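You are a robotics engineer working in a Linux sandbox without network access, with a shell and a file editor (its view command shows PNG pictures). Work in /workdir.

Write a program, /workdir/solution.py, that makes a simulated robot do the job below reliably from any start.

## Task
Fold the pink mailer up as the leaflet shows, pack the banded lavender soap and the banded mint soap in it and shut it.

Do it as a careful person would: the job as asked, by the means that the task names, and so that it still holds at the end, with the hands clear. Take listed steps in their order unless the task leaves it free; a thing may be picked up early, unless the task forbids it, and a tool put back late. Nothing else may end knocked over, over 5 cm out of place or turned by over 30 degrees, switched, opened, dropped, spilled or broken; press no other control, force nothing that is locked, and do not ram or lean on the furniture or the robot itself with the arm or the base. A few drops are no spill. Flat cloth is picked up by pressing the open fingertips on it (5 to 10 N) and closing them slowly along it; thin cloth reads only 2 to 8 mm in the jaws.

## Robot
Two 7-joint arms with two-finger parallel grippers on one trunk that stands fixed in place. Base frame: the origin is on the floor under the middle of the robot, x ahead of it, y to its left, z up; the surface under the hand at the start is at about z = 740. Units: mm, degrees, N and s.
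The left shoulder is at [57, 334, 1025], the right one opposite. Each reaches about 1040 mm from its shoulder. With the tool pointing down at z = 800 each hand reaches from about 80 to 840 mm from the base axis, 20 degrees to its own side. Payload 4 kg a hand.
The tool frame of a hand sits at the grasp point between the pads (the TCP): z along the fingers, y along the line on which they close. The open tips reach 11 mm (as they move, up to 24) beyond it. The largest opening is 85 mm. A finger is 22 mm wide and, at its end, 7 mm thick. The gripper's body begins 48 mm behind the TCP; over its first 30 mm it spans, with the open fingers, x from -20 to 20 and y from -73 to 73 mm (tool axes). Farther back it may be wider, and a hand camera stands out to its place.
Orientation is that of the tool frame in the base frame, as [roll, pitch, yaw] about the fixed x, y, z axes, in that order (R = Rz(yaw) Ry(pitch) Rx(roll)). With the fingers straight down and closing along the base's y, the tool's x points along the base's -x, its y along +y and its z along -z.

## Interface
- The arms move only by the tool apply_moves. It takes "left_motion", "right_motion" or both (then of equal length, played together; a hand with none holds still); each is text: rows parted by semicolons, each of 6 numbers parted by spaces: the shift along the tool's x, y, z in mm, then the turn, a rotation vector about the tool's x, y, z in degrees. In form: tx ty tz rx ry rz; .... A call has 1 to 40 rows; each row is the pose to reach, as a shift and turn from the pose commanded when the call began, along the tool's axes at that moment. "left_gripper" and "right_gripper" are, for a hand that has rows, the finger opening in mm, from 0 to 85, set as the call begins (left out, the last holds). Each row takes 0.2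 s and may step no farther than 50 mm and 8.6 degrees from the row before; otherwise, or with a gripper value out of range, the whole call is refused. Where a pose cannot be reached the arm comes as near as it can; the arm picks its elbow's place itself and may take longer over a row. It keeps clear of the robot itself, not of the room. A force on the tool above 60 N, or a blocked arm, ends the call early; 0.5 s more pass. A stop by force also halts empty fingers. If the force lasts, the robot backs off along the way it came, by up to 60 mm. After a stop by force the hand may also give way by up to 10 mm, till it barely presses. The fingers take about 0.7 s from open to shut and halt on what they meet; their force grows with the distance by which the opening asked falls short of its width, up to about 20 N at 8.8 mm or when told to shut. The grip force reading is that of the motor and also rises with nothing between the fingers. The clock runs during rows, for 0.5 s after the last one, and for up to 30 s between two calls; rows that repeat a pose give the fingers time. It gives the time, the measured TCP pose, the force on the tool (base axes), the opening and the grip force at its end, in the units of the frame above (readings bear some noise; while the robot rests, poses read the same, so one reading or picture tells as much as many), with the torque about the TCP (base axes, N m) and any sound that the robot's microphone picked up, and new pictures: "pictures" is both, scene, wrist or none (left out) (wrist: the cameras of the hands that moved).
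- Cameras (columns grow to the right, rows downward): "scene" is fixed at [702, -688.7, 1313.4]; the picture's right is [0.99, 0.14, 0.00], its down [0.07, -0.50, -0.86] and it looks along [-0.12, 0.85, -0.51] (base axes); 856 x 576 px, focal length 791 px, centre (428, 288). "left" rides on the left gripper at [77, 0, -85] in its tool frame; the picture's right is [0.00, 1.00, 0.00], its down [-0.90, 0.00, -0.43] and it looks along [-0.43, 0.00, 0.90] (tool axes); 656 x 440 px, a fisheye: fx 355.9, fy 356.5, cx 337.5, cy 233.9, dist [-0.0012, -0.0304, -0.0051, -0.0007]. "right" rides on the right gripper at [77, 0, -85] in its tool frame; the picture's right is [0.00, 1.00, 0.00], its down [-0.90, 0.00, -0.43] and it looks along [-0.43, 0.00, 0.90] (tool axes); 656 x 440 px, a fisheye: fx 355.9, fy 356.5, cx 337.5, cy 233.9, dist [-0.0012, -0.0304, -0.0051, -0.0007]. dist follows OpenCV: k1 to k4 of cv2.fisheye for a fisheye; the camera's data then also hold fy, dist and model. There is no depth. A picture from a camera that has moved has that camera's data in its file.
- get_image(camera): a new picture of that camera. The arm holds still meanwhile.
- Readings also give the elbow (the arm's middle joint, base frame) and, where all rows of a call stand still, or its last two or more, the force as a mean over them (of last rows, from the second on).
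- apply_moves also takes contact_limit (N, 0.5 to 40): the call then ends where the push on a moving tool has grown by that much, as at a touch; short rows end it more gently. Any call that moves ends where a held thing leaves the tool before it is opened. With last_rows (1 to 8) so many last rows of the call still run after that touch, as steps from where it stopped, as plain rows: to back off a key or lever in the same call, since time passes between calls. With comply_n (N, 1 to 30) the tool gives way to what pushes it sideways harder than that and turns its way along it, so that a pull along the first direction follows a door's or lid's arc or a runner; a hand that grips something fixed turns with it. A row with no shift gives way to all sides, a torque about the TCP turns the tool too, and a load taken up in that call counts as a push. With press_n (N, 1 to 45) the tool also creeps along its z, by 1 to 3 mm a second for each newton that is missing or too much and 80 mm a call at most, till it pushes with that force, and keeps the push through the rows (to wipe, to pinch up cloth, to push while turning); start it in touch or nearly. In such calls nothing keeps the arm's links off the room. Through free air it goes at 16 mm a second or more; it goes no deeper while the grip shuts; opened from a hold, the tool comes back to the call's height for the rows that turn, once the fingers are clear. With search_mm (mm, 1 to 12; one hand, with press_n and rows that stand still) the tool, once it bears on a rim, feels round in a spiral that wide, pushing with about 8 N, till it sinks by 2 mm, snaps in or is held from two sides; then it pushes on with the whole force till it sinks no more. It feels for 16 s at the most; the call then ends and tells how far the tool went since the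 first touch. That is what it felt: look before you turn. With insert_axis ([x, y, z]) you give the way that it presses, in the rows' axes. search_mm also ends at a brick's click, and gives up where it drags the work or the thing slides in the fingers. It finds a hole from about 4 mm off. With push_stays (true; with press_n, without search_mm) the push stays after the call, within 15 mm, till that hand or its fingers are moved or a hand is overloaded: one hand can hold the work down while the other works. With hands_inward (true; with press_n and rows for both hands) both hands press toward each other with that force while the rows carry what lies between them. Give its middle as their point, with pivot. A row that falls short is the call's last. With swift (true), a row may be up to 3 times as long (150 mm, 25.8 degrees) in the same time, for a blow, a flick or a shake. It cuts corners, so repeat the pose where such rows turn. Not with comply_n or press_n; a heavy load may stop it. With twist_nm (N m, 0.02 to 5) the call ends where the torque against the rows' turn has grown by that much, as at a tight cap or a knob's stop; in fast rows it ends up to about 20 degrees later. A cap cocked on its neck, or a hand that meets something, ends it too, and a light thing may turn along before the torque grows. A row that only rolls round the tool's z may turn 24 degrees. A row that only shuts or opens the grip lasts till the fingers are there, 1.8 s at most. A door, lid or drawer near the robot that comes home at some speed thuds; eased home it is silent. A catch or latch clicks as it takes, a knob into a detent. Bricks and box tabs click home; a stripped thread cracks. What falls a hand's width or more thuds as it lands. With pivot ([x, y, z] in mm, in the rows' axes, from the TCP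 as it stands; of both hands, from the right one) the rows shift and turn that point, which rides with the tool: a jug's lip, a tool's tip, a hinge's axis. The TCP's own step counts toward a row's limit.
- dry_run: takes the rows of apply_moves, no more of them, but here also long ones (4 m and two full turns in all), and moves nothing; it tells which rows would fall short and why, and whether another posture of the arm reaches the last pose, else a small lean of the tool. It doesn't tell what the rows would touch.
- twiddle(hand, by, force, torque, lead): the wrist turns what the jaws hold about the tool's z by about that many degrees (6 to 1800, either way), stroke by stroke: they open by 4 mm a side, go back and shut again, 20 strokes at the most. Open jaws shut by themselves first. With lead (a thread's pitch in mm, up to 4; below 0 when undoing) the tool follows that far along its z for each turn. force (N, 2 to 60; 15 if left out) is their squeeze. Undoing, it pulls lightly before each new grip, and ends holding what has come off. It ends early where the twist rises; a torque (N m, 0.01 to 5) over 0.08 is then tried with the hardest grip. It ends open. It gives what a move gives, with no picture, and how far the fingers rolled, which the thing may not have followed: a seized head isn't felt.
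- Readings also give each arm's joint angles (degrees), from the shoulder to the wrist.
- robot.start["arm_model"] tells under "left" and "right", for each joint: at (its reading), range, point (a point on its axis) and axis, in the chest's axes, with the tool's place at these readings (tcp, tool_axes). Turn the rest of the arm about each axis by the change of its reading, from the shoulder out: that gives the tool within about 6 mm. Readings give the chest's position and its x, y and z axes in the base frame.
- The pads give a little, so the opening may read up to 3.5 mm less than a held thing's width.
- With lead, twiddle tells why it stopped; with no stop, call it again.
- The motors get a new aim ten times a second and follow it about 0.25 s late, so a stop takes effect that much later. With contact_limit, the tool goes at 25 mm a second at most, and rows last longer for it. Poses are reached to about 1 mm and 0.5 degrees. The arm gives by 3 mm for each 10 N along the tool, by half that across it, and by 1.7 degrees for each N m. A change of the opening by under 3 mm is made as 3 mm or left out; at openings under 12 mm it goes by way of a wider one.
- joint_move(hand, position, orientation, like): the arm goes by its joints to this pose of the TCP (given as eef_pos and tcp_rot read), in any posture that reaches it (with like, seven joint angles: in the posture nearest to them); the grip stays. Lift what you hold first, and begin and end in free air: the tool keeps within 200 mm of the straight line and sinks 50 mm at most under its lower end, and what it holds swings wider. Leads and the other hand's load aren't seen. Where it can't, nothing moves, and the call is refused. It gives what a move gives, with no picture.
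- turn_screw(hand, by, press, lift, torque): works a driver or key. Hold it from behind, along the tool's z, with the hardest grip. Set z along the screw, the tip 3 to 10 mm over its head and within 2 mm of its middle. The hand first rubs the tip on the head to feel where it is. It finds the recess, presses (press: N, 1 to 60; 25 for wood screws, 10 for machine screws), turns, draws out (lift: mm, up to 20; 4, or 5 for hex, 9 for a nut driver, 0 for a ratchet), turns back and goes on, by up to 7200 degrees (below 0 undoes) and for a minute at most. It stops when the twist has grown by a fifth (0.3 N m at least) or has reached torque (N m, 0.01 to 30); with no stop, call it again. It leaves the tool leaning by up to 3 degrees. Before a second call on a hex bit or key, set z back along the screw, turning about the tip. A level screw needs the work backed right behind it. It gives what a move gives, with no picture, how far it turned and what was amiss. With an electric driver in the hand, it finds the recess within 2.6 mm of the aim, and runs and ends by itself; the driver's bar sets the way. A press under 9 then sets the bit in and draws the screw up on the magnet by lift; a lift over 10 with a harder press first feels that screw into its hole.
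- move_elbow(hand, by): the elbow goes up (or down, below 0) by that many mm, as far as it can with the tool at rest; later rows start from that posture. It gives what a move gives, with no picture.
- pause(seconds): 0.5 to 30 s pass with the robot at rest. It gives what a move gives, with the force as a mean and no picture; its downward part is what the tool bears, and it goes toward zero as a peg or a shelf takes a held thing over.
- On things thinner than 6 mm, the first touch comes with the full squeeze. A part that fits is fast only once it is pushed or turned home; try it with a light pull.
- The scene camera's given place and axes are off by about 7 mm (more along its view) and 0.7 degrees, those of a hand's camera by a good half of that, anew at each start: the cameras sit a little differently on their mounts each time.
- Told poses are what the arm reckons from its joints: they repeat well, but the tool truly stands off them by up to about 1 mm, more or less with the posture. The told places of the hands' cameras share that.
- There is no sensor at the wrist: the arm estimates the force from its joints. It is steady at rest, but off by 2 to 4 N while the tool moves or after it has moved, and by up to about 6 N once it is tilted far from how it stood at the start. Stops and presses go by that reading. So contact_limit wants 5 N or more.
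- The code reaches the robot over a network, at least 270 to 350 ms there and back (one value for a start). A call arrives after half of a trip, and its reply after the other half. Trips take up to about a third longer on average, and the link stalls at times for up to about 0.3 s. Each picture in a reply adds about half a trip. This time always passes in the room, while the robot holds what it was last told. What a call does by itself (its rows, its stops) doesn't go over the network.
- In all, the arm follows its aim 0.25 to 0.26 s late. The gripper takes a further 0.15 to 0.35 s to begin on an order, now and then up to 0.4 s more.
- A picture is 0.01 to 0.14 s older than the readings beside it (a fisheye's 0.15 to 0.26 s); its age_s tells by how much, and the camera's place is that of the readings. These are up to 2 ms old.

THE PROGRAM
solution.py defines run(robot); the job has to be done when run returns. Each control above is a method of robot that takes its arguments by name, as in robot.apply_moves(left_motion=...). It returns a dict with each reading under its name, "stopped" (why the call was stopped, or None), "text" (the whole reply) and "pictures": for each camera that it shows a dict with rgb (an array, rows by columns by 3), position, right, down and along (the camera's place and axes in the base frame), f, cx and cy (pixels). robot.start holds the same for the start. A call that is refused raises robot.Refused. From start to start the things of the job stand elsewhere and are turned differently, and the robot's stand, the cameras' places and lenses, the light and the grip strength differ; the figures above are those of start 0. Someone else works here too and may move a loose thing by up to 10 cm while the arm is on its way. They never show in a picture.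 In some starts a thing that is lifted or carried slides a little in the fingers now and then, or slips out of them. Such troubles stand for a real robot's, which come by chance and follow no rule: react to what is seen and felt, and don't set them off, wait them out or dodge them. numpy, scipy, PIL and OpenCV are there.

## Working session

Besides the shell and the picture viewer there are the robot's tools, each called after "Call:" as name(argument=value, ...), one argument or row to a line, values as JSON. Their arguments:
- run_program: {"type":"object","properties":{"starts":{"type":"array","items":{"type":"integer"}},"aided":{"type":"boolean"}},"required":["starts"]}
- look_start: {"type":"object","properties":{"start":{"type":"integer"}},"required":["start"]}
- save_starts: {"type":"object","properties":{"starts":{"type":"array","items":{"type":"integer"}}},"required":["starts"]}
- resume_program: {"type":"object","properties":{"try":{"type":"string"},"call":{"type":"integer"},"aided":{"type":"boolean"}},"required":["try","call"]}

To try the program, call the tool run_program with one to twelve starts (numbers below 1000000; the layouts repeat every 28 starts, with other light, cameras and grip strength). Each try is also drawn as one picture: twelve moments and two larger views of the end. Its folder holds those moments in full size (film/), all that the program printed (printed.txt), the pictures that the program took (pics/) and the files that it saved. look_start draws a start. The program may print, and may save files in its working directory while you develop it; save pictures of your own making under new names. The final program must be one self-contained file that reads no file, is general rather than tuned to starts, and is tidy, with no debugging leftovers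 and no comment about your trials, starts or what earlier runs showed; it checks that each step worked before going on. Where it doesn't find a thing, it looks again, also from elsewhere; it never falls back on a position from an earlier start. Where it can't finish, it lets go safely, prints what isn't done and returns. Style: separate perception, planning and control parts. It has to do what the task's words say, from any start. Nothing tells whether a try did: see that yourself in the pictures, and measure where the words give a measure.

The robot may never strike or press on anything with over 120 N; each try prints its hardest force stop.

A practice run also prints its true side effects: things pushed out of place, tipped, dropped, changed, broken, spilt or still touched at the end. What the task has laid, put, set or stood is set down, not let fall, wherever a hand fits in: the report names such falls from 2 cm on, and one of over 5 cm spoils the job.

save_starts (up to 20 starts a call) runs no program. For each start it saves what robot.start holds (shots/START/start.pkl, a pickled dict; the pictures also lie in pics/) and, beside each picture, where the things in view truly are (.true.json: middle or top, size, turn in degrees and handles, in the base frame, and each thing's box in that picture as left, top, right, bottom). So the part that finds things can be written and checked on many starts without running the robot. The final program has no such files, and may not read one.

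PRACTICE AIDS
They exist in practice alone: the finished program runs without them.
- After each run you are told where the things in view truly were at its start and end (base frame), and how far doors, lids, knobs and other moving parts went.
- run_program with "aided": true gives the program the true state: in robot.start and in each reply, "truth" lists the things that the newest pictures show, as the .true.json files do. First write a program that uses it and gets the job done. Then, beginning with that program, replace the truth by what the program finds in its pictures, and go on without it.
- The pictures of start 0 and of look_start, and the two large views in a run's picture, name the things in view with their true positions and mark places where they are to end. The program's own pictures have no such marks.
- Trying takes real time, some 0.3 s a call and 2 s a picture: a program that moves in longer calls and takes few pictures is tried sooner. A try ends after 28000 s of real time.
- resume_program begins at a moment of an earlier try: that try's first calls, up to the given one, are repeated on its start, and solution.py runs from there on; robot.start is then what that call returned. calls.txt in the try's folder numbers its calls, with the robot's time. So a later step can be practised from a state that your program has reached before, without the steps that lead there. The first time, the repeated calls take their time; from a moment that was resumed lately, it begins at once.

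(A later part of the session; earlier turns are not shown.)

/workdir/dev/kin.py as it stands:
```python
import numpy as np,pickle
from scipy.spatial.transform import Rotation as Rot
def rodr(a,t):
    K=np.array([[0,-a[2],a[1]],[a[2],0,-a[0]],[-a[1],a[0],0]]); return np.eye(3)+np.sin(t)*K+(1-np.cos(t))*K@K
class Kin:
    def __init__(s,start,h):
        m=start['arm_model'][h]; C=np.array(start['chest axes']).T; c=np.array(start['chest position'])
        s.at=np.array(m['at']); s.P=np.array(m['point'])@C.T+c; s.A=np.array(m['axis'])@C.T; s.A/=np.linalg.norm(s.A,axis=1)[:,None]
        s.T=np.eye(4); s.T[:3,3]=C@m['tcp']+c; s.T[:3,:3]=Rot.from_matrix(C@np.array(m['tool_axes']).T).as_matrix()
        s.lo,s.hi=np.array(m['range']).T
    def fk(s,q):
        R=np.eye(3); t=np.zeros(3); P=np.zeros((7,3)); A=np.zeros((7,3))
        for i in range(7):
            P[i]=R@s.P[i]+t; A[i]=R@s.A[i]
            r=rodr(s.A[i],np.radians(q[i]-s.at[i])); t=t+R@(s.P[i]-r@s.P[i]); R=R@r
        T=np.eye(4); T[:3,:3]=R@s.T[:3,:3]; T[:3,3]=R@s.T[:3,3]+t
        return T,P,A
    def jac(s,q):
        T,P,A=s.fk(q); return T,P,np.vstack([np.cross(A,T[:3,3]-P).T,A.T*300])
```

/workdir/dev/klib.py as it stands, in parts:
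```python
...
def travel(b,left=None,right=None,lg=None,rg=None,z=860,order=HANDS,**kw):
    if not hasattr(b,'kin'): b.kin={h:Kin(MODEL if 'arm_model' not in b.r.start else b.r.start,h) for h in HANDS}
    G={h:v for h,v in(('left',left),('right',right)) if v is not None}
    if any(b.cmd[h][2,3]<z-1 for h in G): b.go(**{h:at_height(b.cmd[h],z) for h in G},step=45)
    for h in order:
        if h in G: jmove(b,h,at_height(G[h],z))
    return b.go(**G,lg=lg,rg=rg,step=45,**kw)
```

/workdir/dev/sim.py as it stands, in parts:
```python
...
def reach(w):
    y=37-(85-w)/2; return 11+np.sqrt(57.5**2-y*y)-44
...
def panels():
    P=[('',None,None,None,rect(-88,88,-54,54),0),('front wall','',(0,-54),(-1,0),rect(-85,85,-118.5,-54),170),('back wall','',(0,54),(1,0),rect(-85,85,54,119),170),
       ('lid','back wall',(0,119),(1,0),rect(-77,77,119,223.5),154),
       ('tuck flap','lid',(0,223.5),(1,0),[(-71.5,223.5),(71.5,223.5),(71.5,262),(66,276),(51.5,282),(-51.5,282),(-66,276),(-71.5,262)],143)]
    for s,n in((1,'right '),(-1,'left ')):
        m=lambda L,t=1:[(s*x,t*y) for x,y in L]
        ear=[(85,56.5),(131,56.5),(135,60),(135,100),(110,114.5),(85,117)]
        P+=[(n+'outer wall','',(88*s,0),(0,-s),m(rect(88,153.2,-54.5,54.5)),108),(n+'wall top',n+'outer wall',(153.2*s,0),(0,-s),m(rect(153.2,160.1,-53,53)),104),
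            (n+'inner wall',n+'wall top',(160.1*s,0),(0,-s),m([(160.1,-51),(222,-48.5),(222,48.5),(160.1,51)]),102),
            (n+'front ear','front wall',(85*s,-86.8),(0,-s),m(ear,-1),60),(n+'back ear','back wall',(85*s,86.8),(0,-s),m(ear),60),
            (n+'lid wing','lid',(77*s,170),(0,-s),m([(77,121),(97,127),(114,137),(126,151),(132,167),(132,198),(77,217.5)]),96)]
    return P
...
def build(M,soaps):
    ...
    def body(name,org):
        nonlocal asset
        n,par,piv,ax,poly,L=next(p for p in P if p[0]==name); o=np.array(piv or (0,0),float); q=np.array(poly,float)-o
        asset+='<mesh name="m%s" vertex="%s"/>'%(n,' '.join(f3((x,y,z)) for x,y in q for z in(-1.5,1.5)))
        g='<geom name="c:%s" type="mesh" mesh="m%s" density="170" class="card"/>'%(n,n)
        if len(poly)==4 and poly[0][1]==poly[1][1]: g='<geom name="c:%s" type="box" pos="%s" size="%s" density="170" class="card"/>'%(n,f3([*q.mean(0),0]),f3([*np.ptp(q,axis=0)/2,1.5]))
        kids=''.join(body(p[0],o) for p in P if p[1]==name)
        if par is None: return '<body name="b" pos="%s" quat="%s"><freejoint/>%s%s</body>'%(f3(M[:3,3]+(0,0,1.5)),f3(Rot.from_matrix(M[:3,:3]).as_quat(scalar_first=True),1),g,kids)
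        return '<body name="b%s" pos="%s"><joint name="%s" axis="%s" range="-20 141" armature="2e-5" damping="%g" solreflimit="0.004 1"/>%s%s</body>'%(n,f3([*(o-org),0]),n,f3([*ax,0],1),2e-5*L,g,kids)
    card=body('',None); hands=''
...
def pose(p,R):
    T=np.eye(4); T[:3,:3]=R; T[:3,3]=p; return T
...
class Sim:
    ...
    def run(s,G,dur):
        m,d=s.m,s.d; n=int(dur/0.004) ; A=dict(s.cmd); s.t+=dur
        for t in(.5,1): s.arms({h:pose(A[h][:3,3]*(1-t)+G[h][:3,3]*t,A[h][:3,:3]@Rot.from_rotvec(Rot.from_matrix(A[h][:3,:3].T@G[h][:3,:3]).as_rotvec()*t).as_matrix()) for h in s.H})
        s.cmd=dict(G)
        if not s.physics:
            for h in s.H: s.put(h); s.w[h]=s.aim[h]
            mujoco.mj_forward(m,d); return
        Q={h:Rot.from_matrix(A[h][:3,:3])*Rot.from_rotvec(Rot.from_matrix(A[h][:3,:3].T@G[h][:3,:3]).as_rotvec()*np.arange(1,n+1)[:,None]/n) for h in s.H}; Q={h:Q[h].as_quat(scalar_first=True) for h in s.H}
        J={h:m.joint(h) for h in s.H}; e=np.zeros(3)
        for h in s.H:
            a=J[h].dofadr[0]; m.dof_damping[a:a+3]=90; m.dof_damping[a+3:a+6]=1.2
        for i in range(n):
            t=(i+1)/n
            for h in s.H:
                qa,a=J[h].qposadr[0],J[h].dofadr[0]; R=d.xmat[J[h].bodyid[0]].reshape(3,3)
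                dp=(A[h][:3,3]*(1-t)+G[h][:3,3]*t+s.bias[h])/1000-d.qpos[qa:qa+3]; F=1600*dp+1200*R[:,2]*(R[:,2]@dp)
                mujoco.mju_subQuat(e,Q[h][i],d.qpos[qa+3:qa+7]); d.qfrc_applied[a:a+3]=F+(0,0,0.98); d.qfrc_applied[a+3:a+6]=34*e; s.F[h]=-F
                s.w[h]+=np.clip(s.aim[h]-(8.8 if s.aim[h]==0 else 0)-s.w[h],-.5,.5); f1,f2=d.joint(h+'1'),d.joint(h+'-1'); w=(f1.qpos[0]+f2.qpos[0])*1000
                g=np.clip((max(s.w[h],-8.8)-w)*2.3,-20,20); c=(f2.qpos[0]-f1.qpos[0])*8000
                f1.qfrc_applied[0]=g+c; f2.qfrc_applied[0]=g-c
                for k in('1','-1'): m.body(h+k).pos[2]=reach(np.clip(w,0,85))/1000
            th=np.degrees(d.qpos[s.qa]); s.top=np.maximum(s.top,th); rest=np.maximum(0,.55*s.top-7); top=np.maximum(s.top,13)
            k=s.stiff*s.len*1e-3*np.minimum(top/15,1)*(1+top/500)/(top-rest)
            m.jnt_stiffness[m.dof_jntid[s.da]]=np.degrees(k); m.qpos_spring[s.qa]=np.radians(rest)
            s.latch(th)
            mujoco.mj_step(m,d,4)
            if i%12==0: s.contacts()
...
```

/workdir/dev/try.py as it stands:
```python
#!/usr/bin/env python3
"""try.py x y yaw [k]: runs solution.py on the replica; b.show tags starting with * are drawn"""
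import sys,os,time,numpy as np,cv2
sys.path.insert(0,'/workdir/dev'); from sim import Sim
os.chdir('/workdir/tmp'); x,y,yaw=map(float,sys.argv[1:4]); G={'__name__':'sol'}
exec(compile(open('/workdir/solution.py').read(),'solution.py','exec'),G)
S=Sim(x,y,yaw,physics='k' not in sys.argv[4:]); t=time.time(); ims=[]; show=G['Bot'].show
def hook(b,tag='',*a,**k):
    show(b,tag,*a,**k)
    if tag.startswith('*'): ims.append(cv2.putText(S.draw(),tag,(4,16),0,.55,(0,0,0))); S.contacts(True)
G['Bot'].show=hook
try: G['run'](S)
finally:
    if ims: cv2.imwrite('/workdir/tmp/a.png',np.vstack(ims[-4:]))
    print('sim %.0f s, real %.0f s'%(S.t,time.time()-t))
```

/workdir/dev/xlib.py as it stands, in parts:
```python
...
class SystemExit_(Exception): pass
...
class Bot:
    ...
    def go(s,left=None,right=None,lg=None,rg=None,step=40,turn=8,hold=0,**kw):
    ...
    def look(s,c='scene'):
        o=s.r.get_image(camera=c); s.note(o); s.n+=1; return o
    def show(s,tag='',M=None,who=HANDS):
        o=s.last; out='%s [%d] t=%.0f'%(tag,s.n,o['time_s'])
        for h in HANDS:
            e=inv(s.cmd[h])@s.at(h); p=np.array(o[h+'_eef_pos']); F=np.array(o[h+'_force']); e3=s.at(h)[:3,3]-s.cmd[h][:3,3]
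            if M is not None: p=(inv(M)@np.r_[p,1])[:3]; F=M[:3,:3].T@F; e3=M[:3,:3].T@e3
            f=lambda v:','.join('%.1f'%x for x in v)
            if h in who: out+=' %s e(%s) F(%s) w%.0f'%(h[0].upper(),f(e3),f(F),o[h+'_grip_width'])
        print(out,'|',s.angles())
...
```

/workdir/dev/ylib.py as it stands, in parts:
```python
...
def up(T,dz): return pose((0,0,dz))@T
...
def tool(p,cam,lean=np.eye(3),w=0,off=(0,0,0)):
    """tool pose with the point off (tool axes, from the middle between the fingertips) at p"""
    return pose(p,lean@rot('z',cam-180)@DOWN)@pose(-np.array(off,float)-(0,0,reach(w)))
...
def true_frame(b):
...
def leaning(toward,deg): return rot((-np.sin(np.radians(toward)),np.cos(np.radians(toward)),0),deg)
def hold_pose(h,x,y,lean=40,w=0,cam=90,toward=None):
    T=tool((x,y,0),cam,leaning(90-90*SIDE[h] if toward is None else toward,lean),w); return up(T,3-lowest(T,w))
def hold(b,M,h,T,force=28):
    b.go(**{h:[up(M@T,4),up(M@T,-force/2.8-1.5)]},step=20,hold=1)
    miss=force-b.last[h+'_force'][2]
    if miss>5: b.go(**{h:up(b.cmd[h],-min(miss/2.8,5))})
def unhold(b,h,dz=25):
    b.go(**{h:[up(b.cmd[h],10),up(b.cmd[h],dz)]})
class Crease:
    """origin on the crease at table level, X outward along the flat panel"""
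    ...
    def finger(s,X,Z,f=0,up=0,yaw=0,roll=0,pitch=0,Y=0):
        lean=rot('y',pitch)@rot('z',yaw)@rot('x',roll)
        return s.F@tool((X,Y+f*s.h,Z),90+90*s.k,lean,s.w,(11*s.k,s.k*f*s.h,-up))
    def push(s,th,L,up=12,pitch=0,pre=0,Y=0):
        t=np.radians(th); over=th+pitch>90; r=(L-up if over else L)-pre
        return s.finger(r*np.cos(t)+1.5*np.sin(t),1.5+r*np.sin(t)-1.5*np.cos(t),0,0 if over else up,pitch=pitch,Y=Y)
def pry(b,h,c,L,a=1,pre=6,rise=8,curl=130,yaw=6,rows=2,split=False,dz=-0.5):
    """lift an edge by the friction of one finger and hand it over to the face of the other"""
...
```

```bash
cd /workdir && cat > dev/steps.py <<'E'
def fresh(b,c='scene'):
    b.look(c); b.M=true_frame(b); return b.M
def ang(b,n): return b.T['pink mailer '+n]['now']
def mv(b,h,T,w=None,z=860,**kw): return travel(b,**{h:T,h[0]+'g':w},z=z,**kw)
def front(b):
    M=b.M; c=Crease(M,35,-54,-90,False); L=64.5; R_=('right',)
    H=hold_pose('left',25,5,45)
    travel(b,left=up(M@H,20),right=c.finger(L+8,20),lg=0,rg=20,pictures='both'); hold(b,M,'left',H,30)
    roll=pry(b,'right',c,L,a=-1,pre=8,rise=8)
    P=[]
    for th,k in((11,.75),(17,.5),(23,.25),(30,0)):
        t=np.radians(th); P.append(c.finger(L*np.cos(t)+1.5*np.sin(t)-8,1.5+L*np.sin(t)-1.5*np.cos(t),1,7,6*k,roll*k))
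    b.go(right=P+[c.push(t,L,up=7+5*(t-30)/60,pre=7*(90-t)/60) for t in np.linspace(37,88,8)]+[c.push(t,L) for t in np.linspace(88,30,5)]); b.show('rel',M,R_)
    H=hold_pose('left',-35,25,40); unhold(b,'left'); b.go(left=up(M@H,20)); hold(b,M,'left',H,25)
    b.go(right=[c.push(t,L) for t in np.linspace(30,150,12)],hold=1); b.show('push',M,R_)
    b.go(right=[c.push(t,L) for t in np.linspace(150,65,8)]); b.show('rel',M,R_)
    unhold(b,'left')
def back1(b):
    M=b.M; c=Crease(M,77,183,0,True,12); L=55; R_=('right',)
    H=hold_pose('left',15,-2,28,cam=20)
    travel(b,left=up(M@H,80),right=c.finger(L+8,20),lg=0,rg=12,pictures='both'); hold(b,M,'left',H,30); b.show('hold',M)
    roll=pry(b,'right',c,L,a=1,pre=3.5,rise=6,curl=1e9)
    def under(th,r,u,pitch,k=0,inw=0):
        t=np.radians(th); return c.finger(L-inw,r*np.sin(t),-1,u,-6*k,roll*k,pitch,Y=54+r*np.cos(t)-183+c.h)
    b.go(right=[under(th,116,u,p,k,i) for th,u,p,k,i in((6,5,8,.7,3.5),(9,5,22,.3,3.5),(13,8,37,0,3.5),(18,15,48,0,3.5),(24,24,55,0,4))]); b.show('*under',M,R_)
    if ang(b,'back wall')<8: raise SystemExit_()
    b.go(right=[under(th,120,25,55,0,6) for th in np.linspace(30,60,4)]); b.show('*60',M,R_)
    b.go(right=[under(th,120,25,55,0,6) for th in np.linspace(70,92,3)],pictures='both'); b.show('*90',M)
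    b.go(right=[under(th,120,25,55,0,6) for th in np.linspace(80,28,5)]+[under(28,120,25,55,0,-45)]); b.show('rel',M,R_)
    unhold(b,'left',80)
def back2(b):
    M=b.M; R_=('right',); c=Crease(M,40,54,90,False,0); a=ang(b,'back wall')+3
    H=hold_pose('left',-195,15,20,w=50,cam=90)
    H=hold_pose('left',-190,15,15,w=50,cam=0)
    def P(th,r,u=0,roll=-20):
        t=np.radians(th); return c.finger(r*np.cos(t)+1.5*np.sin(t),1.5+r*np.sin(t)-1.5*np.cos(t),0,u,roll=roll)
    a=ang(b,'back wall')
    travel(b,left=up(M@H,20),right=P(a-8,237,25),lg=50,rg=0,z=1000); hold(b,M,'left',H,25); b.show('*hold',M)
    b.go(right=[P(t,226,20) for t in np.linspace(a,95,7)]); b.show('95',M,R_)
    b.go(right=[P(t,r,u) for t,r,u in((103,208,0),(110,170,0),(117,125,0),(124,85,0),(131,58,0))]); b.show('*131',M,R_)
    b.go(right=[P(t,55) for t in(138,144,150)],hold=1,pictures='both'); b.show('*150',M)
    b.go(right=[P(t,r,u) for t,r,u in((140,55,0),(131,58,0),(124,85,0),(117,125,0),(108,170,0),(98,205,0),(88,226,20),(80,226,20),(72,226,20),(65,235,20))]); b.show('rel',M,R_)
    unhold(b,'left')
E
cat > dev/e6.py <<'E'
def main(robot):
    b=Bot(robot); b.M=true_frame(b)
    front(b); fresh(b); back1(b); fresh(b); back2(b); fresh(b)
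E
./mk dev/steps.py dev/e6.py; python3 dev/try.py 391 85 -85.5
```

```text
pre [5] t=5 R e(0.0,-7.1,0.6) F(0.1,-11.3,1.6) w20 | 391,84,741 y-85 t0 
B [6] t=7 R e(0.2,-6.9,0.5) F(0.5,-11.0,1.3) w20 | 392,83,741 y-85 t0 FW=7
rel [7] t=11 R e(-0.0,0.0,-0.0) F(-0.0,-0.0,-0.0) w20 | 391,83,741 y-85 t0 FW=39
push [11] t=18 R e(0.7,-12.6,14.1) F(1.2,-20.1,39.3) w20 | 392,83,741 y-85 t0 FW=127 LFE=-4 RFE=-4
rel [12] t=20 R e(0.0,-0.0,0.0) F(0.0,-0.1,0.0) w20 | 392,82,741 y-85 t0 FW=64
    ! [16] gap left:knuckles|right:knuckles 9
hold [19] t=26 L e(1.4,0.0,12.0) F(-3.3,-0.0,29.9) w-0 R e(-0.0,0.0,-0.0) F(-0.0,0.0,-0.0) w12 | 392,82,741 y-85 t0 FW=63
pre [20] t=28 R e(3.8,0.2,0.5) F(6.0,0.3,1.5) w12 | 392,81,741 y-85 t0 FW=63
B [21] t=30 R e(3.8,0.3,0.5) F(6.1,0.4,1.2) w12 | 392,81,741 y-84 t0 FW=63 RLW=5
*under [22] t=33 R e(1.0,0.5,-0.8) F(2.0,0.7,-1.0) w12 | 392,81,741 y-84 t0 BW=10 FW=63 L=5 RLW=24
      c: | left:pad-1 29.3
      c:right lid wing | right:pad-1 2.1
*60 [23] t=34 R e(1.0,1.3,-0.5) F(2.2,2.0,-0.4) w12 | 392,81,741 y-84 t0 BW=44 FW=63 L=8 RLW=28
      c: | left:pad-1 29.2
      c:right lid wing | right:pad-1 2.7
    ! [24] c:lid|left:knuckles 2.2N
*90 [24] t=36 L e(2.8,-0.2,12.0) F(-0.8,-0.4,29.1) w-0 R e(0.3,2.0,-0.0) F(0.7,3.3,0.1) w11 | 392,80,741 y-84 t0 BW=78 FW=63 L=10 RLW=32
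      c: | left:pad-1 29.2
      c:lid | left:knuckles 1.7
      c:right lid wing | right:pad-1 3.1
    ! [25] c:lid|left:knuckles 1.7N
rel [25] t=38 R e(-0.0,0.0,-0.0) F(-0.0,0.0,-0.0) w12 | 392,80,741 y-84 t0 BW=31 FW=63 RLW=11
    ! [30] right j4=1555; right short 1215
  jmove right err 109.06482265768055 want [  39.5   75.5   -0.   -10.  -164.3 -125.   151.8] got [-1212.8  -511.4   451.9  1554.6   195.1  -385.1    30.9] None
    ! [31] right j7=-3242; right short 1449; right j5=-6374
    ! [32] right j5=-5206; right short 927; right pole 39
*hold [32] t=45 L e(0.8,-0.0,10.2) F(-1.6,-0.0,27.5) w50 R e(-0.0,0.0,-0.0) F(-0.0,0.0,-0.0) w-0 | 392,80,741 y-84 t0 BW=31 FW=63 RLW=11
      c:left inner wall | left:pad1 13.9
      c:left inner wall | left:pad-1 13.6
    ! [33] right j5=-4225; right short 316; right pole 114
95 [33] t=48 R e(0.1,0.6,0.0) F(0.1,1.0,-0.0) w-0 | 392,80,741 y-84 t0 BW=86 FW=63 L=13 RLW=11 TF=4
    ! [34] right j5=-4201; right pole 89; c:left lid wing|left:camera 2.3N
*131 [34] t=50 R e(1.0,-7.1,14.0) F(-3.7,-11.4,37.0) w-0 | 392,80,741 y-84 t0 BW=69 FW=52 L=118 RLW=13 TF=-3
      c:front wall | c:tuck flap 0.7
      c:back wall | c:right lid wing 284.5
      c:back wall | c:left lid wing 370.4
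      c:lid | right:pad-1 38.1
      c:left inner wall | left:pad1 13.8
      c:left inner wall | left:pad-1 13.5
    ! [35] right j5=-4202; right pole 102
*150 [35] t=52 L e(2.1,0.1,10.2) F(0.5,0.2,27.2) w50 R e(1.4,-12.4,16.9) F(-4.0,-19.8,44.5) w-0 | 396,79,741 y-83 t0 BW=92 L=118 RLW=13 TF=-20
      c:front wall | c:tuck flap 5.7
      c:back wall | c:right lid wing 261.9
      c:back wall | c:left lid wing 341.7
      c:lid | right:pad-1 48.4
      c:left inner wall | left:pad1 13.9
      c:left inner wall | left:pad-1 13.4
    ! [36] right j5=-4201; right pole 89
rel [36] t=55 R e(-0.0,-0.0,0.0) F(0.0,0.0,-0.0) w-0 | 397,79,741 y-83 t0 BW=42 FW=63 L=59 RLW=11
    ! [37] right j5=-4201
sim 57 s, real 18 s
```

```bash
cd /workdir && sed -i 's/ear=\[(85,56.5),(131,56.5)/ear=[(85,57.3),(131,57.3)/' dev/sim.py && python3 - <<'E'
s=open('dev/steps.py').read()
i=s.index('def back2(b):')
s=s[:i]+'''def outline(w):
    """points on the edges of the fingers, from the tips back (tool frame)"""
    r=reach(w); d=np.arange(0,100,2.); hy=np.interp(d,[0,37,38,48,75,88],[7.5,7.5,20,31,55-w/4,64-w/2])+w/2; hx=np.interp(d,[0,37,38,70,72],[11,11,14,14,19])
    return np.vstack([np.c_[a*hx,k*hy,r-d] for a in(1,-1) for k in(1,-1)])
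def back2(b):
    M=b.M; R_=('right',); a=ang(b,'back wall')
    H=hold_pose('left',-185,-5,30,w=70,cam=0,toward=180)
    def P(th,x,v,lean,bend=0,az=0):
        t=np.radians(th); l=np.radians(th+bend); k=np.array([0,54+65*np.cos(t),1.5+65*np.sin(t)]); n=np.array([0,np.sin(l),-np.cos(l)])
        T=tool(k+(x,0,0)+(v-65)*np.array([0,np.cos(l),np.sin(l)]),180,leaning(az,lean),0)
        Q=outline(0)@T[:3,:3].T+T[:3,3]; Q=Q[Q[:,0]<max(130,x+15)]
        return M@pose(n*(1.5-((Q-k)@n).min()))@T
    travel(b,left=up(M@H,20),right=P(a-12,190,120,55),lg=70,rg=0,z=900); hold(b,M,'left',H,30); b.show('hold',M)
    b.go(right=[P(a-12,100,115,55)]+[P(t,100,115,55,10) for t in np.linspace(a,100,6)]); b.show('*100',M)
    path=[(100,100,115,55,10),(108,95,108,50,10),(116,85,100,42,9),(124,70,88,32,7),(132,55,72,22,4),(140,45,55,15,0),(147,45,50,15,0)]
    b.go(right=[P(*p) for p in path[1:4]]); b.show('*124',M,R_)
    b.go(right=[P(*p) for p in path[4:]],hold=1,pictures='both'); b.show('*147',M)
    b.go(right=[P(*p) for p in path[::-1]]+[P(t,100,115,55,5) for t in(90,80,70)]+[P(66,190,120,55)]); b.show('rel',M,R_)
    unhold(b,'left')
'''
s=s.replace("hold_pose('left',15,-2,28,cam=20)","hold_pose('left',15,-8,28,cam=20)")
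open('dev/steps.py','w').write(s)
E
./mk dev/steps.py dev/e6.py; python3 dev/try.py 391 85 -85.5 | tail -n +4
```

```text
push [11] t=18 R e(0.5,-6.5,8.2) F(0.8,-10.4,23.0) w20 | 391,83,741 y-85 t0 FW=137 LFE=-4 RFE=-4
rel [12] t=20 R e(-0.0,0.0,-0.0) F(-0.0,-0.0,-0.0) w20 | 392,82,741 y-85 t0 FW=68
    ! [16] gap left:knuckles|right:knuckles 3
hold [19] t=26 L e(1.4,0.0,12.0) F(-3.3,-0.0,29.9) w-0 R e(-0.0,0.0,-0.0) F(-0.0,0.0,-0.0) w12 | 392,82,741 y-85 t0 FW=68
pre [20] t=28 R e(3.7,0.2,0.5) F(5.9,0.4,1.5) w12 | 392,81,741 y-85 t0 FW=68
B [21] t=30 R e(3.8,0.3,0.5) F(6.0,0.4,1.2) w12 | 392,81,741 y-85 t0 FW=68 RLW=5
*under [22] t=33 R e(1.0,0.5,-0.8) F(2.0,0.7,-1.0) w12 | 392,81,741 y-84 t0 BW=10 FW=68 L=5 RLW=23
      c: | left:pad-1 29.3
      c:right lid wing | right:pad-1 2.1
*60 [23] t=34 R e(1.0,1.2,-0.5) F(2.2,2.0,-0.5) w12 | 392,81,741 y-84 t0 BW=44 FW=68 L=8 RLW=28
      c: | left:pad-1 29.2
      c:right lid wing | right:pad-1 2.7
*90 [24] t=36 L e(2.8,0.0,12.0) F(-0.8,-0.0,29.2) w-0 R e(0.8,1.2,0.1) F(2.0,2.0,0.7) w12 | 392,81,741 y-84 t0 BW=81 FW=68 L=8 RLW=27
      c: | left:pad-1 29.1
      c:right lid wing | right:pad-1 2.6
rel [25] t=38 R e(-0.0,0.0,-0.0) F(-0.0,0.0,-0.0) w12 | 392,81,741 y-84 t0 BW=33 FW=68 RLW=10
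hold [32] t=44 L e(1.5,-0.1,12.0) F(-3.3,-0.1,29.2) w70 R e(-0.0,-0.0,-0.0) F(-0.0,-0.0,-0.0) w-0 | 392,80,741 y-84 t0 BW=33 FW=68 RLW=10
    ! [33] c:right lid wing|right:link-1 0.6N
*100 [33] t=46 L e(2.3,-0.1,12.0) F(-1.8,-0.2,28.8) w70 R e(0.5,1.1,-0.0) F(1.3,1.7,0.3) w-0 | 391,80,748 y-84 t3 BW=93 FW=68 LBE=-2 LOW=2 L=8 RLW=21
      c:right lid wing | right:pad-1 2.1
      c:left back ear | c:left outer wall 0.9
      c:left inner wall | left:pad1 14.2
      c:left inner wall | left:pad-1 14.6
*124 [34] t=48 R e(0.6,1.1,0.5) F(1.4,1.7,1.5) w-0 | 391,79,741 y-84 t0 BW=123 FW=68 L=6 RLW=11
      c:right lid wing | right:pad-1 2.5
      c:left inner wall | left:pad1 14.2
      c:left inner wall | left:pad-1 14.5
*147 [35] t=50 L e(2.6,0.5,12.0) F(-1.2,0.9,28.6) w70 R e(0.0,4.3,8.5) F(2.5,6.9,23.0) w-0 | 392,79,741 y-85 t0 BW=137 FW=68 LBE=-4 RBE=-4 RLW=11
      c: | c:right back ear 121.6
      c: | c:left back ear 121.7
      c:back wall | right:pad-1 21.6
      c:right back ear | c:right outer wall 16.1
      c:left back ear | c:left outer wall 16.3
      c:left inner wall | left:pad1 14.4
      c:left inner wall | left:pad-1 14.2
    ! [36] c:right lid wing|right:link-1 2.8N
rel [36] t=54 R e(-0.0,-0.0,0.0) F(-0.0,-0.0,-0.0) w-0 | 389,79,741 y-85 t0 BW=65 FW=68 RLW=10
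sim 55 s, real 15 s
```

View /workdir/tmp/a.png

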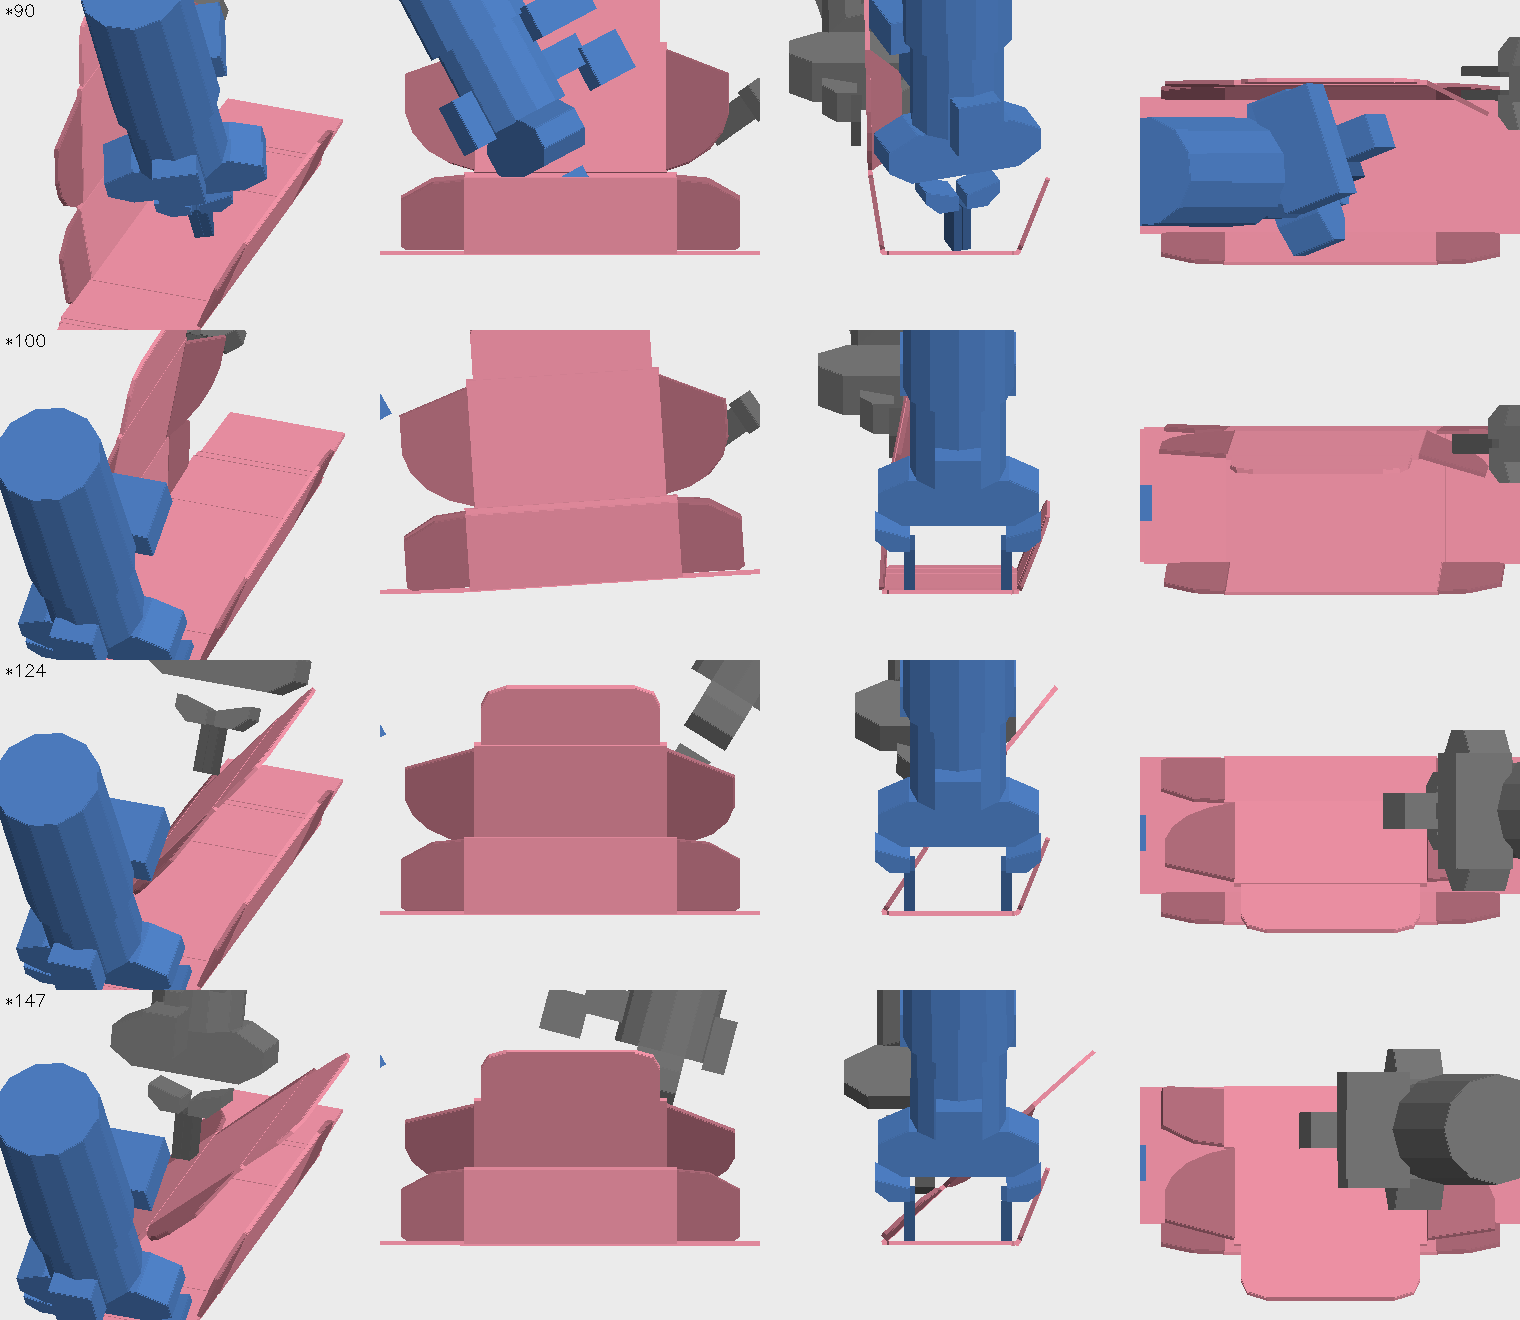

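```bash
cd /workdir && sed -i "s/lg=0,rg=12,pictures='both')/lg=0,rg=12,pictures='both',order=('right','left'))/; s/hold_pose('left',-185,-5,30/hold_pose('left',-165,-5,35/" dev/steps.py && cat > dev/e6.py <<'E'
def main(robot):
    b=Bot(robot)
    fresh(b); back1(b); fresh(b); back2(b); fresh(b)
E
./mk dev/steps.py dev/e6.py; tail -3 runs/020_start22/calls.txt
```

```text
23 67.8 s apply_moves
24 69.0 s apply_moves
25 69.4 s get_image
```

Call:
resume_program(
  try="020_start22",
  call=25,
  aided=true,
)

```text
start 22: the program ran to its end; ended at 89 s after 9 calls; force stops 0; side effects: mailer is still touched; mailer right dust is still touched; picture: runs/021_start22/film.png
truly, at the start (base frame, mm): pink mailer middle [391.0, 85.0, 741.0], turned -86.0 degrees; banded lavender soap middle [627.0, 276.0, 749.0], turned -74.0 degrees; pink mailer inside top [395.0, 85.0, 743.0], turned -86.0 degrees; banded mint soap middle [683.0, -276.0, 749.0], turned 19.0 degrees; clamp bar middle [357.0, -620.0, 747.0], turned -89.0 degrees; clamp bar middle [292.0, -620.0, 747.0], turned -91.0 degrees; pink mailer left back ear middle [468.0, 200.0, 741.0], turned to 0.0 degrees (shut 90.0, open 0.0); pink mailer left inner wall middle [376.0, 276.0, 741.0], turned to 0.0 degrees (shut 90.0, open 0.0); pink mailer left wall top middle [379.0, 241.0, 741.0], turned to 0.0 degrees (shut 90.0, open 0.0); pink mailer left outer wall middle [382.0, 205.0, 741.0], turned to -0.0 degrees (shut 90.0, open 0.0); pink mailer left lid wing middle [554.0, 199.0, 741.0], turned to 0.0 degrees (shut 90.0, open 0.0); long mould wall middle [485.0, -445.0, 761.0], turned 180.0 degrees; mould base middle [500.0, -620.0, 783.0], turned -90.0 degrees; short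 mould wall middle [365.0, -337.0, 761.0], turned 180.0 degrees; pink mailer back wall middle [478.0, 92.0, 741.0], turned to -0.0 degrees (shut 90.0, open 0.0); long mould wall middle [485.0, -393.0, 761.0], turned 180.0 degrees
truly, at the end (base frame, mm): pink mailer middle [394.0, 84.0, 741.0], turned -84.0 degrees; banded lavender soap middle [627.0, 276.0, 749.0], turned -74.0 degrees; pink mailer inside top [398.0, 85.0, 743.0], turned -84.0 degrees; banded mint soap middle [683.0, -276.0, 749.0], turned 19.0 degrees; pink mailer right lid wing middle [572.0, 4.0, 767.0], turned to 35.2 degrees (shut 90.0, open 0.0); pink mailer front wall middle [337.0, 79.0, 774.0], turned to 84.9 degrees (shut 90.0, open 0.0); pink mailer back wall middle [480.0, 93.0, 744.0], turned to 4.8 degrees (shut 90.0, open 0.0); pink mailer right back ear middle [489.0, -16.0, 744.0], turned to 0.1 degrees (shut 90.0, open 0.0); pink mailer right front ear middle [345.0, -30.0, 772.0], turned to -6.5 degrees (shut 90.0, open 0.0); pink mailer right outer wall middle [406.0, -36.0, 742.0], turned to 0.0 degrees (shut 90.0, open 0.0); pink mailer left front ear middle [324.0, 187.0, 772.0], turned to -6.5 degrees (shut 90.0, open 0.0); pink mailer left outer wall middle [382.0, 205.0, 742.0], turned to 0.0 degrees (shut 90.0, open 0.0); pink mailer lid middle [564.0, 101.0, 753.0], turned to 1.8 degrees (shut 90.0, open 0.0); pink mailer left back ear middle [468.0, 201.0, 744.0], turned to 0.0 degrees (shut 90.0, open 0.0); pink mailer tuck flap middle [644.0, 109.0, 762.0], turned to -0.0 degrees (shut 90.0, open 0.0); pink mailer right wall top middle [409.0, -72.0, 742.0], turned to -0.1 degrees (shut 90.0, open 0.0)
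truly, parts that move: pink mailer left back ear turns from 90 (shut) to 0 (open) degrees: 0 at the start, 0 to 0 on the way, 0 at the end; pink mailer left inner wall turns from 90 (shut) to 0 (open) degrees: 0 at the start, 0 to 0 on the way, -0 at the end; pink mailer left wall top turns from 90 (shut) to 0 (open) degrees: 0 at the start, 0 to 0 on the way, -0 at the end; pink mailer left outer wall turns from 90 (shut) to 0 (open) degrees: -0 at the start, -0 to 0.2 on the way, 0 at the end; pink mailer left lid wing turns from 90 (shut) to 0 (open) degrees: 0 at the start, 0 to 0 on the way, 0 at the end; pink mailer back wall turns from 90 (shut) to 0 (open) degrees: -0 at the start, -0 to 4.8 on the way, 4.8 at the end; pink mailer front wall turns from 90 (shut) to 0 (open) degrees: 0 at the start, 0 to 143.2 on the way, 84.9 at the end; pink mailer right outer wall turns from 90 (shut) to 0 (open) degrees: -0 at the start, -0 to 0.5 on the way, 0 at the end
hold [6] t=82 L e(-0.0,-0.4,10.2) F(-3.1,-2.4,28.6) w0 R e(0.1,-0.4,0.4) F(-0.3,1.9,0.7) w13 | 394,84,741 y-85 t0 FW=85 LFE=-6 RFE=-6
pre [7] t=84 R e(3.7,-0.2,0.6) F(4.5,0.8,3.9) w12 | 394,84,741 y-85 t0 FW=85 LFE=-6 RFE=-6
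B [8] t=86 R e(3.9,0.3,-0.6) F(4.0,3.9,1.2) w12 | 394,84,741 y-85 t0 FW=85 LFE=-6 RFE=-6 RLW=3
*under [9] t=89 R e(-0.1,-0.4,0.6) F(2.5,0.6,0.7) w13 | 394,84,741 y-84 t0 BW=5 FW=85 LFE=-6 L=2 RFE=-6 RLW=35
ABORT
```

```bash
cd /workdir && sed -i 's/rect(-85,85,-118.5,-54),170)/rect(-85,85,-118.5,-54),220)/; s/rect(-85,85,54,119),170)/rect(-85,85,54,119),220)/; s/rect(-77,77,119,223.5),154)/rect(-77,77,119,223.5),200)/; s/(77,217.5)\]),96)/(77,217.5)]),80)/; s/range="-20 141"/range="-40 143"/; s/(85,57.3),(131,57.3)/(85,57.8),(131,57.8)/; s/rest=np.maximum(0,.55\*s.top-7)/rest=np.maximum(0,.53*s.top-7+.0006*s.top**2)/' dev/sim.py && python3 - <<'E'
s=open('dev/steps.py').read()
i=s.index("    b.go(right=[under(th,116"); j=s.index("def outline")
s=s[:i]+'''    def tip(th,x,h):
        t=np.radians(th); r=120; return c.finger(x-77,r*np.sin(t)+h*np.cos(t),-1,0,pitch=55,Y=54+r*np.cos(t)-h*np.sin(t)-183+c.h)
    b.go(right=[under(th,116,u,p,k,i) for th,u,p,k,i in((6,5,8,.7,3.5),(9,5,22,.3,3.5),(13,8,37,0,4),(17,18,48,0,7))]+[tip(5,104,14),tip(5,94,11)]); b.show('*under',M,R_)
    if ang(b,'right lid wing')<8: raise SystemExit_()
    b.go(right=[tip(12,91,9),tip(20,88,7),tip(30,85,4),tip(40,82,2)]); b.show('40',M,R_)
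    b.go(right=[tip(th,80,0) for th in(50,60,70)]); b.show('*70',M,R_)
    b.go(right=[tip(th,80,0) for th in(80,90)],pictures='both'); b.show('*90',M)
    b.go(right=[tip(th,85,0) for th in np.linspace(80,32,5)]+[tip(30,175,0)]); b.show('rel',M,R_)
    unhold(b,'left',80)
'''+s[j:]
s=s.replace("Q[:,0]<max(130,x+15)","Q[:,0]<max(100,x+15)").replace("P(a-12,100,115,55)]+[P(t,100,115,55,10)","P(a-12,85,115,55)]+[P(t,85,115,55,8)").replace("path=[(100,100,115,55,10),(108,95,108,50,10),(116,85,100,42,9),(124,70,88,32,7)","path=[(100,85,115,55,8),(108,82,108,50,8),(116,75,100,42,7),(124,65,88,32,6)").replace("[P(t,100,115,55,5)","[P(t,85,115,55,5)")
open('dev/steps.py','w').write(s)
E
cat > dev/e6s.py <<'E'
def main(robot):
    b=Bot(robot)
    fresh(b); front(b); fresh(b); back1(b); fresh(b); back2(b); fresh(b)
E
./mk dev/steps.py dev/e6s.py; python3 dev/try.py 391 85 -85.5 | tail -n +4 | grep -v 'inner wall'; ./mk dev/steps.py dev/e6.py
```

```text
push [12] t=18 R e(0.4,-4.1,5.6) F(0.6,-6.6,15.7) w20 | 391,83,741 y-85 t0 FW=141 LFE=-3 RFE=-3
rel [13] t=20 R e(-0.0,0.0,-0.0) F(0.0,-0.0,-0.0) w20 | 392,82,741 y-85 t0 FW=80
hold [20] t=26 L e(1.4,0.0,12.0) F(-3.3,-0.0,29.9) w-0 R e(-0.0,0.0,-0.0) F(-0.0,0.0,-0.0) w12 | 392,82,741 y-85 t0 FW=80
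pre [21] t=28 R e(3.6,0.2,0.5) F(5.8,0.3,1.5) w12 | 392,82,741 y-85 t0 FW=80
B [22] t=30 R e(3.8,0.3,0.5) F(6.0,0.4,1.2) w12 | 392,81,741 y-85 t0 FW=80 RLW=5
    ! [23] c:right lid wing|right:link-1 1.3N
*under [23] t=33 R e(0.8,0.2,-0.6) F(1.6,0.3,-0.8) w12 | 392,81,741 y-84 t0 BW=5 FW=80 L=3 RLW=31
      c: | left:pad-1 29.3
      c:right lid wing | right:link-1 1.0
      c:right lid wing | right:pad-1 2.1
    ! [24] c:right lid wing|right:link-1 10.0N
40 [24] t=34 R e(3.8,1.9,-1.9) F(8.0,3.0,-1.7) w11 | 391,83,741 y-81 t0 BW=33 FW=80 L=4 RLW=31
    ! [25] c:right lid wing|right:link-1 11.1N
*70 [25] t=36 R e(1.9,1.4,-1.2) F(3.9,2.2,-1.2) w12 | 391,83,741 y-80 t0 BW=59 FW=80 L=8 RLW=53
      c: | left:pad-1 30.2
      c:right lid wing | right:pad-1 4.6
*90 [26] t=37 L e(1.3,-0.1,12.0) F(-3.5,-0.2,29.9) w-0 R e(1.9,1.6,-1.1) F(3.8,2.5,-1.1) w11 | 391,82,741 y-80 t0 BW=78 FW=80 L=7 RLW=67
      c: | left:pad-1 29.9
      c:right lid wing | right:pad-1 4.6
    ! [27] c:right lid wing|right:link-1 0.6N
rel [27] t=40 R e(0.0,0.0,-0.0) F(-0.0,0.0,-0.0) w12 | 391,82,741 y-80 t0 BW=35 FW=80 RLW=31
    ! [33] left j7=172
    ! [34] left j7=183
hold [34] t=45 L e(1.6,-0.1,12.0) F(-3.5,-0.1,28.0) w70 R e(0.0,-0.0,-0.0) F(-0.0,-0.0,-0.0) w-0 | 391,81,741 y-80 t0 BW=35 FW=80 RLW=31
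    ! [35] left j7=183; c:right lid wing|right:link-1 0.6N
*100 [35] t=48 L e(2.7,-0.3,12.0) F(-1.3,-0.5,27.4) w70 R e(0.5,1.5,-0.0) F(1.1,2.4,0.2) w-0 | 390,80,753 y-81 t5 BW=93 FW=80 LIW=1 LOW=3 LWT=2 L=7 RLW=46
      c:right lid wing | right:pad-1 2.5
      c:left back ear | c:left outer wall 0.7
    ! [36] left j7=183
*124 [36] t=50 R e(10.9,-0.5,1.4) F(21.8,-0.8,9.3) w-0 | 404,91,746 y-75 t3 BW=121 FW=80 LBE=-3 LOW=3 L=11 RLW=99
      c:left front ear | c:left outer wall 5.4
      c:right lid wing | right:pad1 20.3
      c:right lid wing | right:pad-1 1.1
      c:left back ear | c:left outer wall 1.6
    ! [37] left j7=183; c:tuck flap|right:camera 2.1N; c:right lid wing|right:link1 20.1N; c:right lid wing|right:knuckles 25.4N; c:lid|right:base 11.6N; c:tuck flap|right:base 6.4N
*147 [37] t=51 L e(-1.0,-0.8,12.0) F(-8.7,-1.3,29.4) w70 R e(5.4,-0.3,1.5) F(9.6,-0.5,5.7) w-0 | 411,94,758 y-73 t7 BW=81 FW=80 LBE=2 LOW=3 LWT=4 L=62 RLW=107
      c:left front ear | c:left outer wall 3.8
      c:lid | right:base 7.7
      c:tuck flap | right:base 1.8
      c:right lid wing | right:link1 1.7
      c:left back ear | c:left outer wall 4.9
    ! [38] c:lid|right:base 7.7N; c:tuck flap|right:base 1.8N; c:right lid wing|right:link1 2.9N; left j7=183; c:right lid wing|right:knuckles 2.7N; c:tuck flap|right:camera 2.7N
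rel [38] t=55 R e(-0.0,0.0,0.0) F(-0.0,0.0,-0.0) w-0 | 412,90,741 y-73 t0 BW=67 FW=80 L=29 RLW=64
    ! [39] left j7=181
sim 56 s, real 18 s
```

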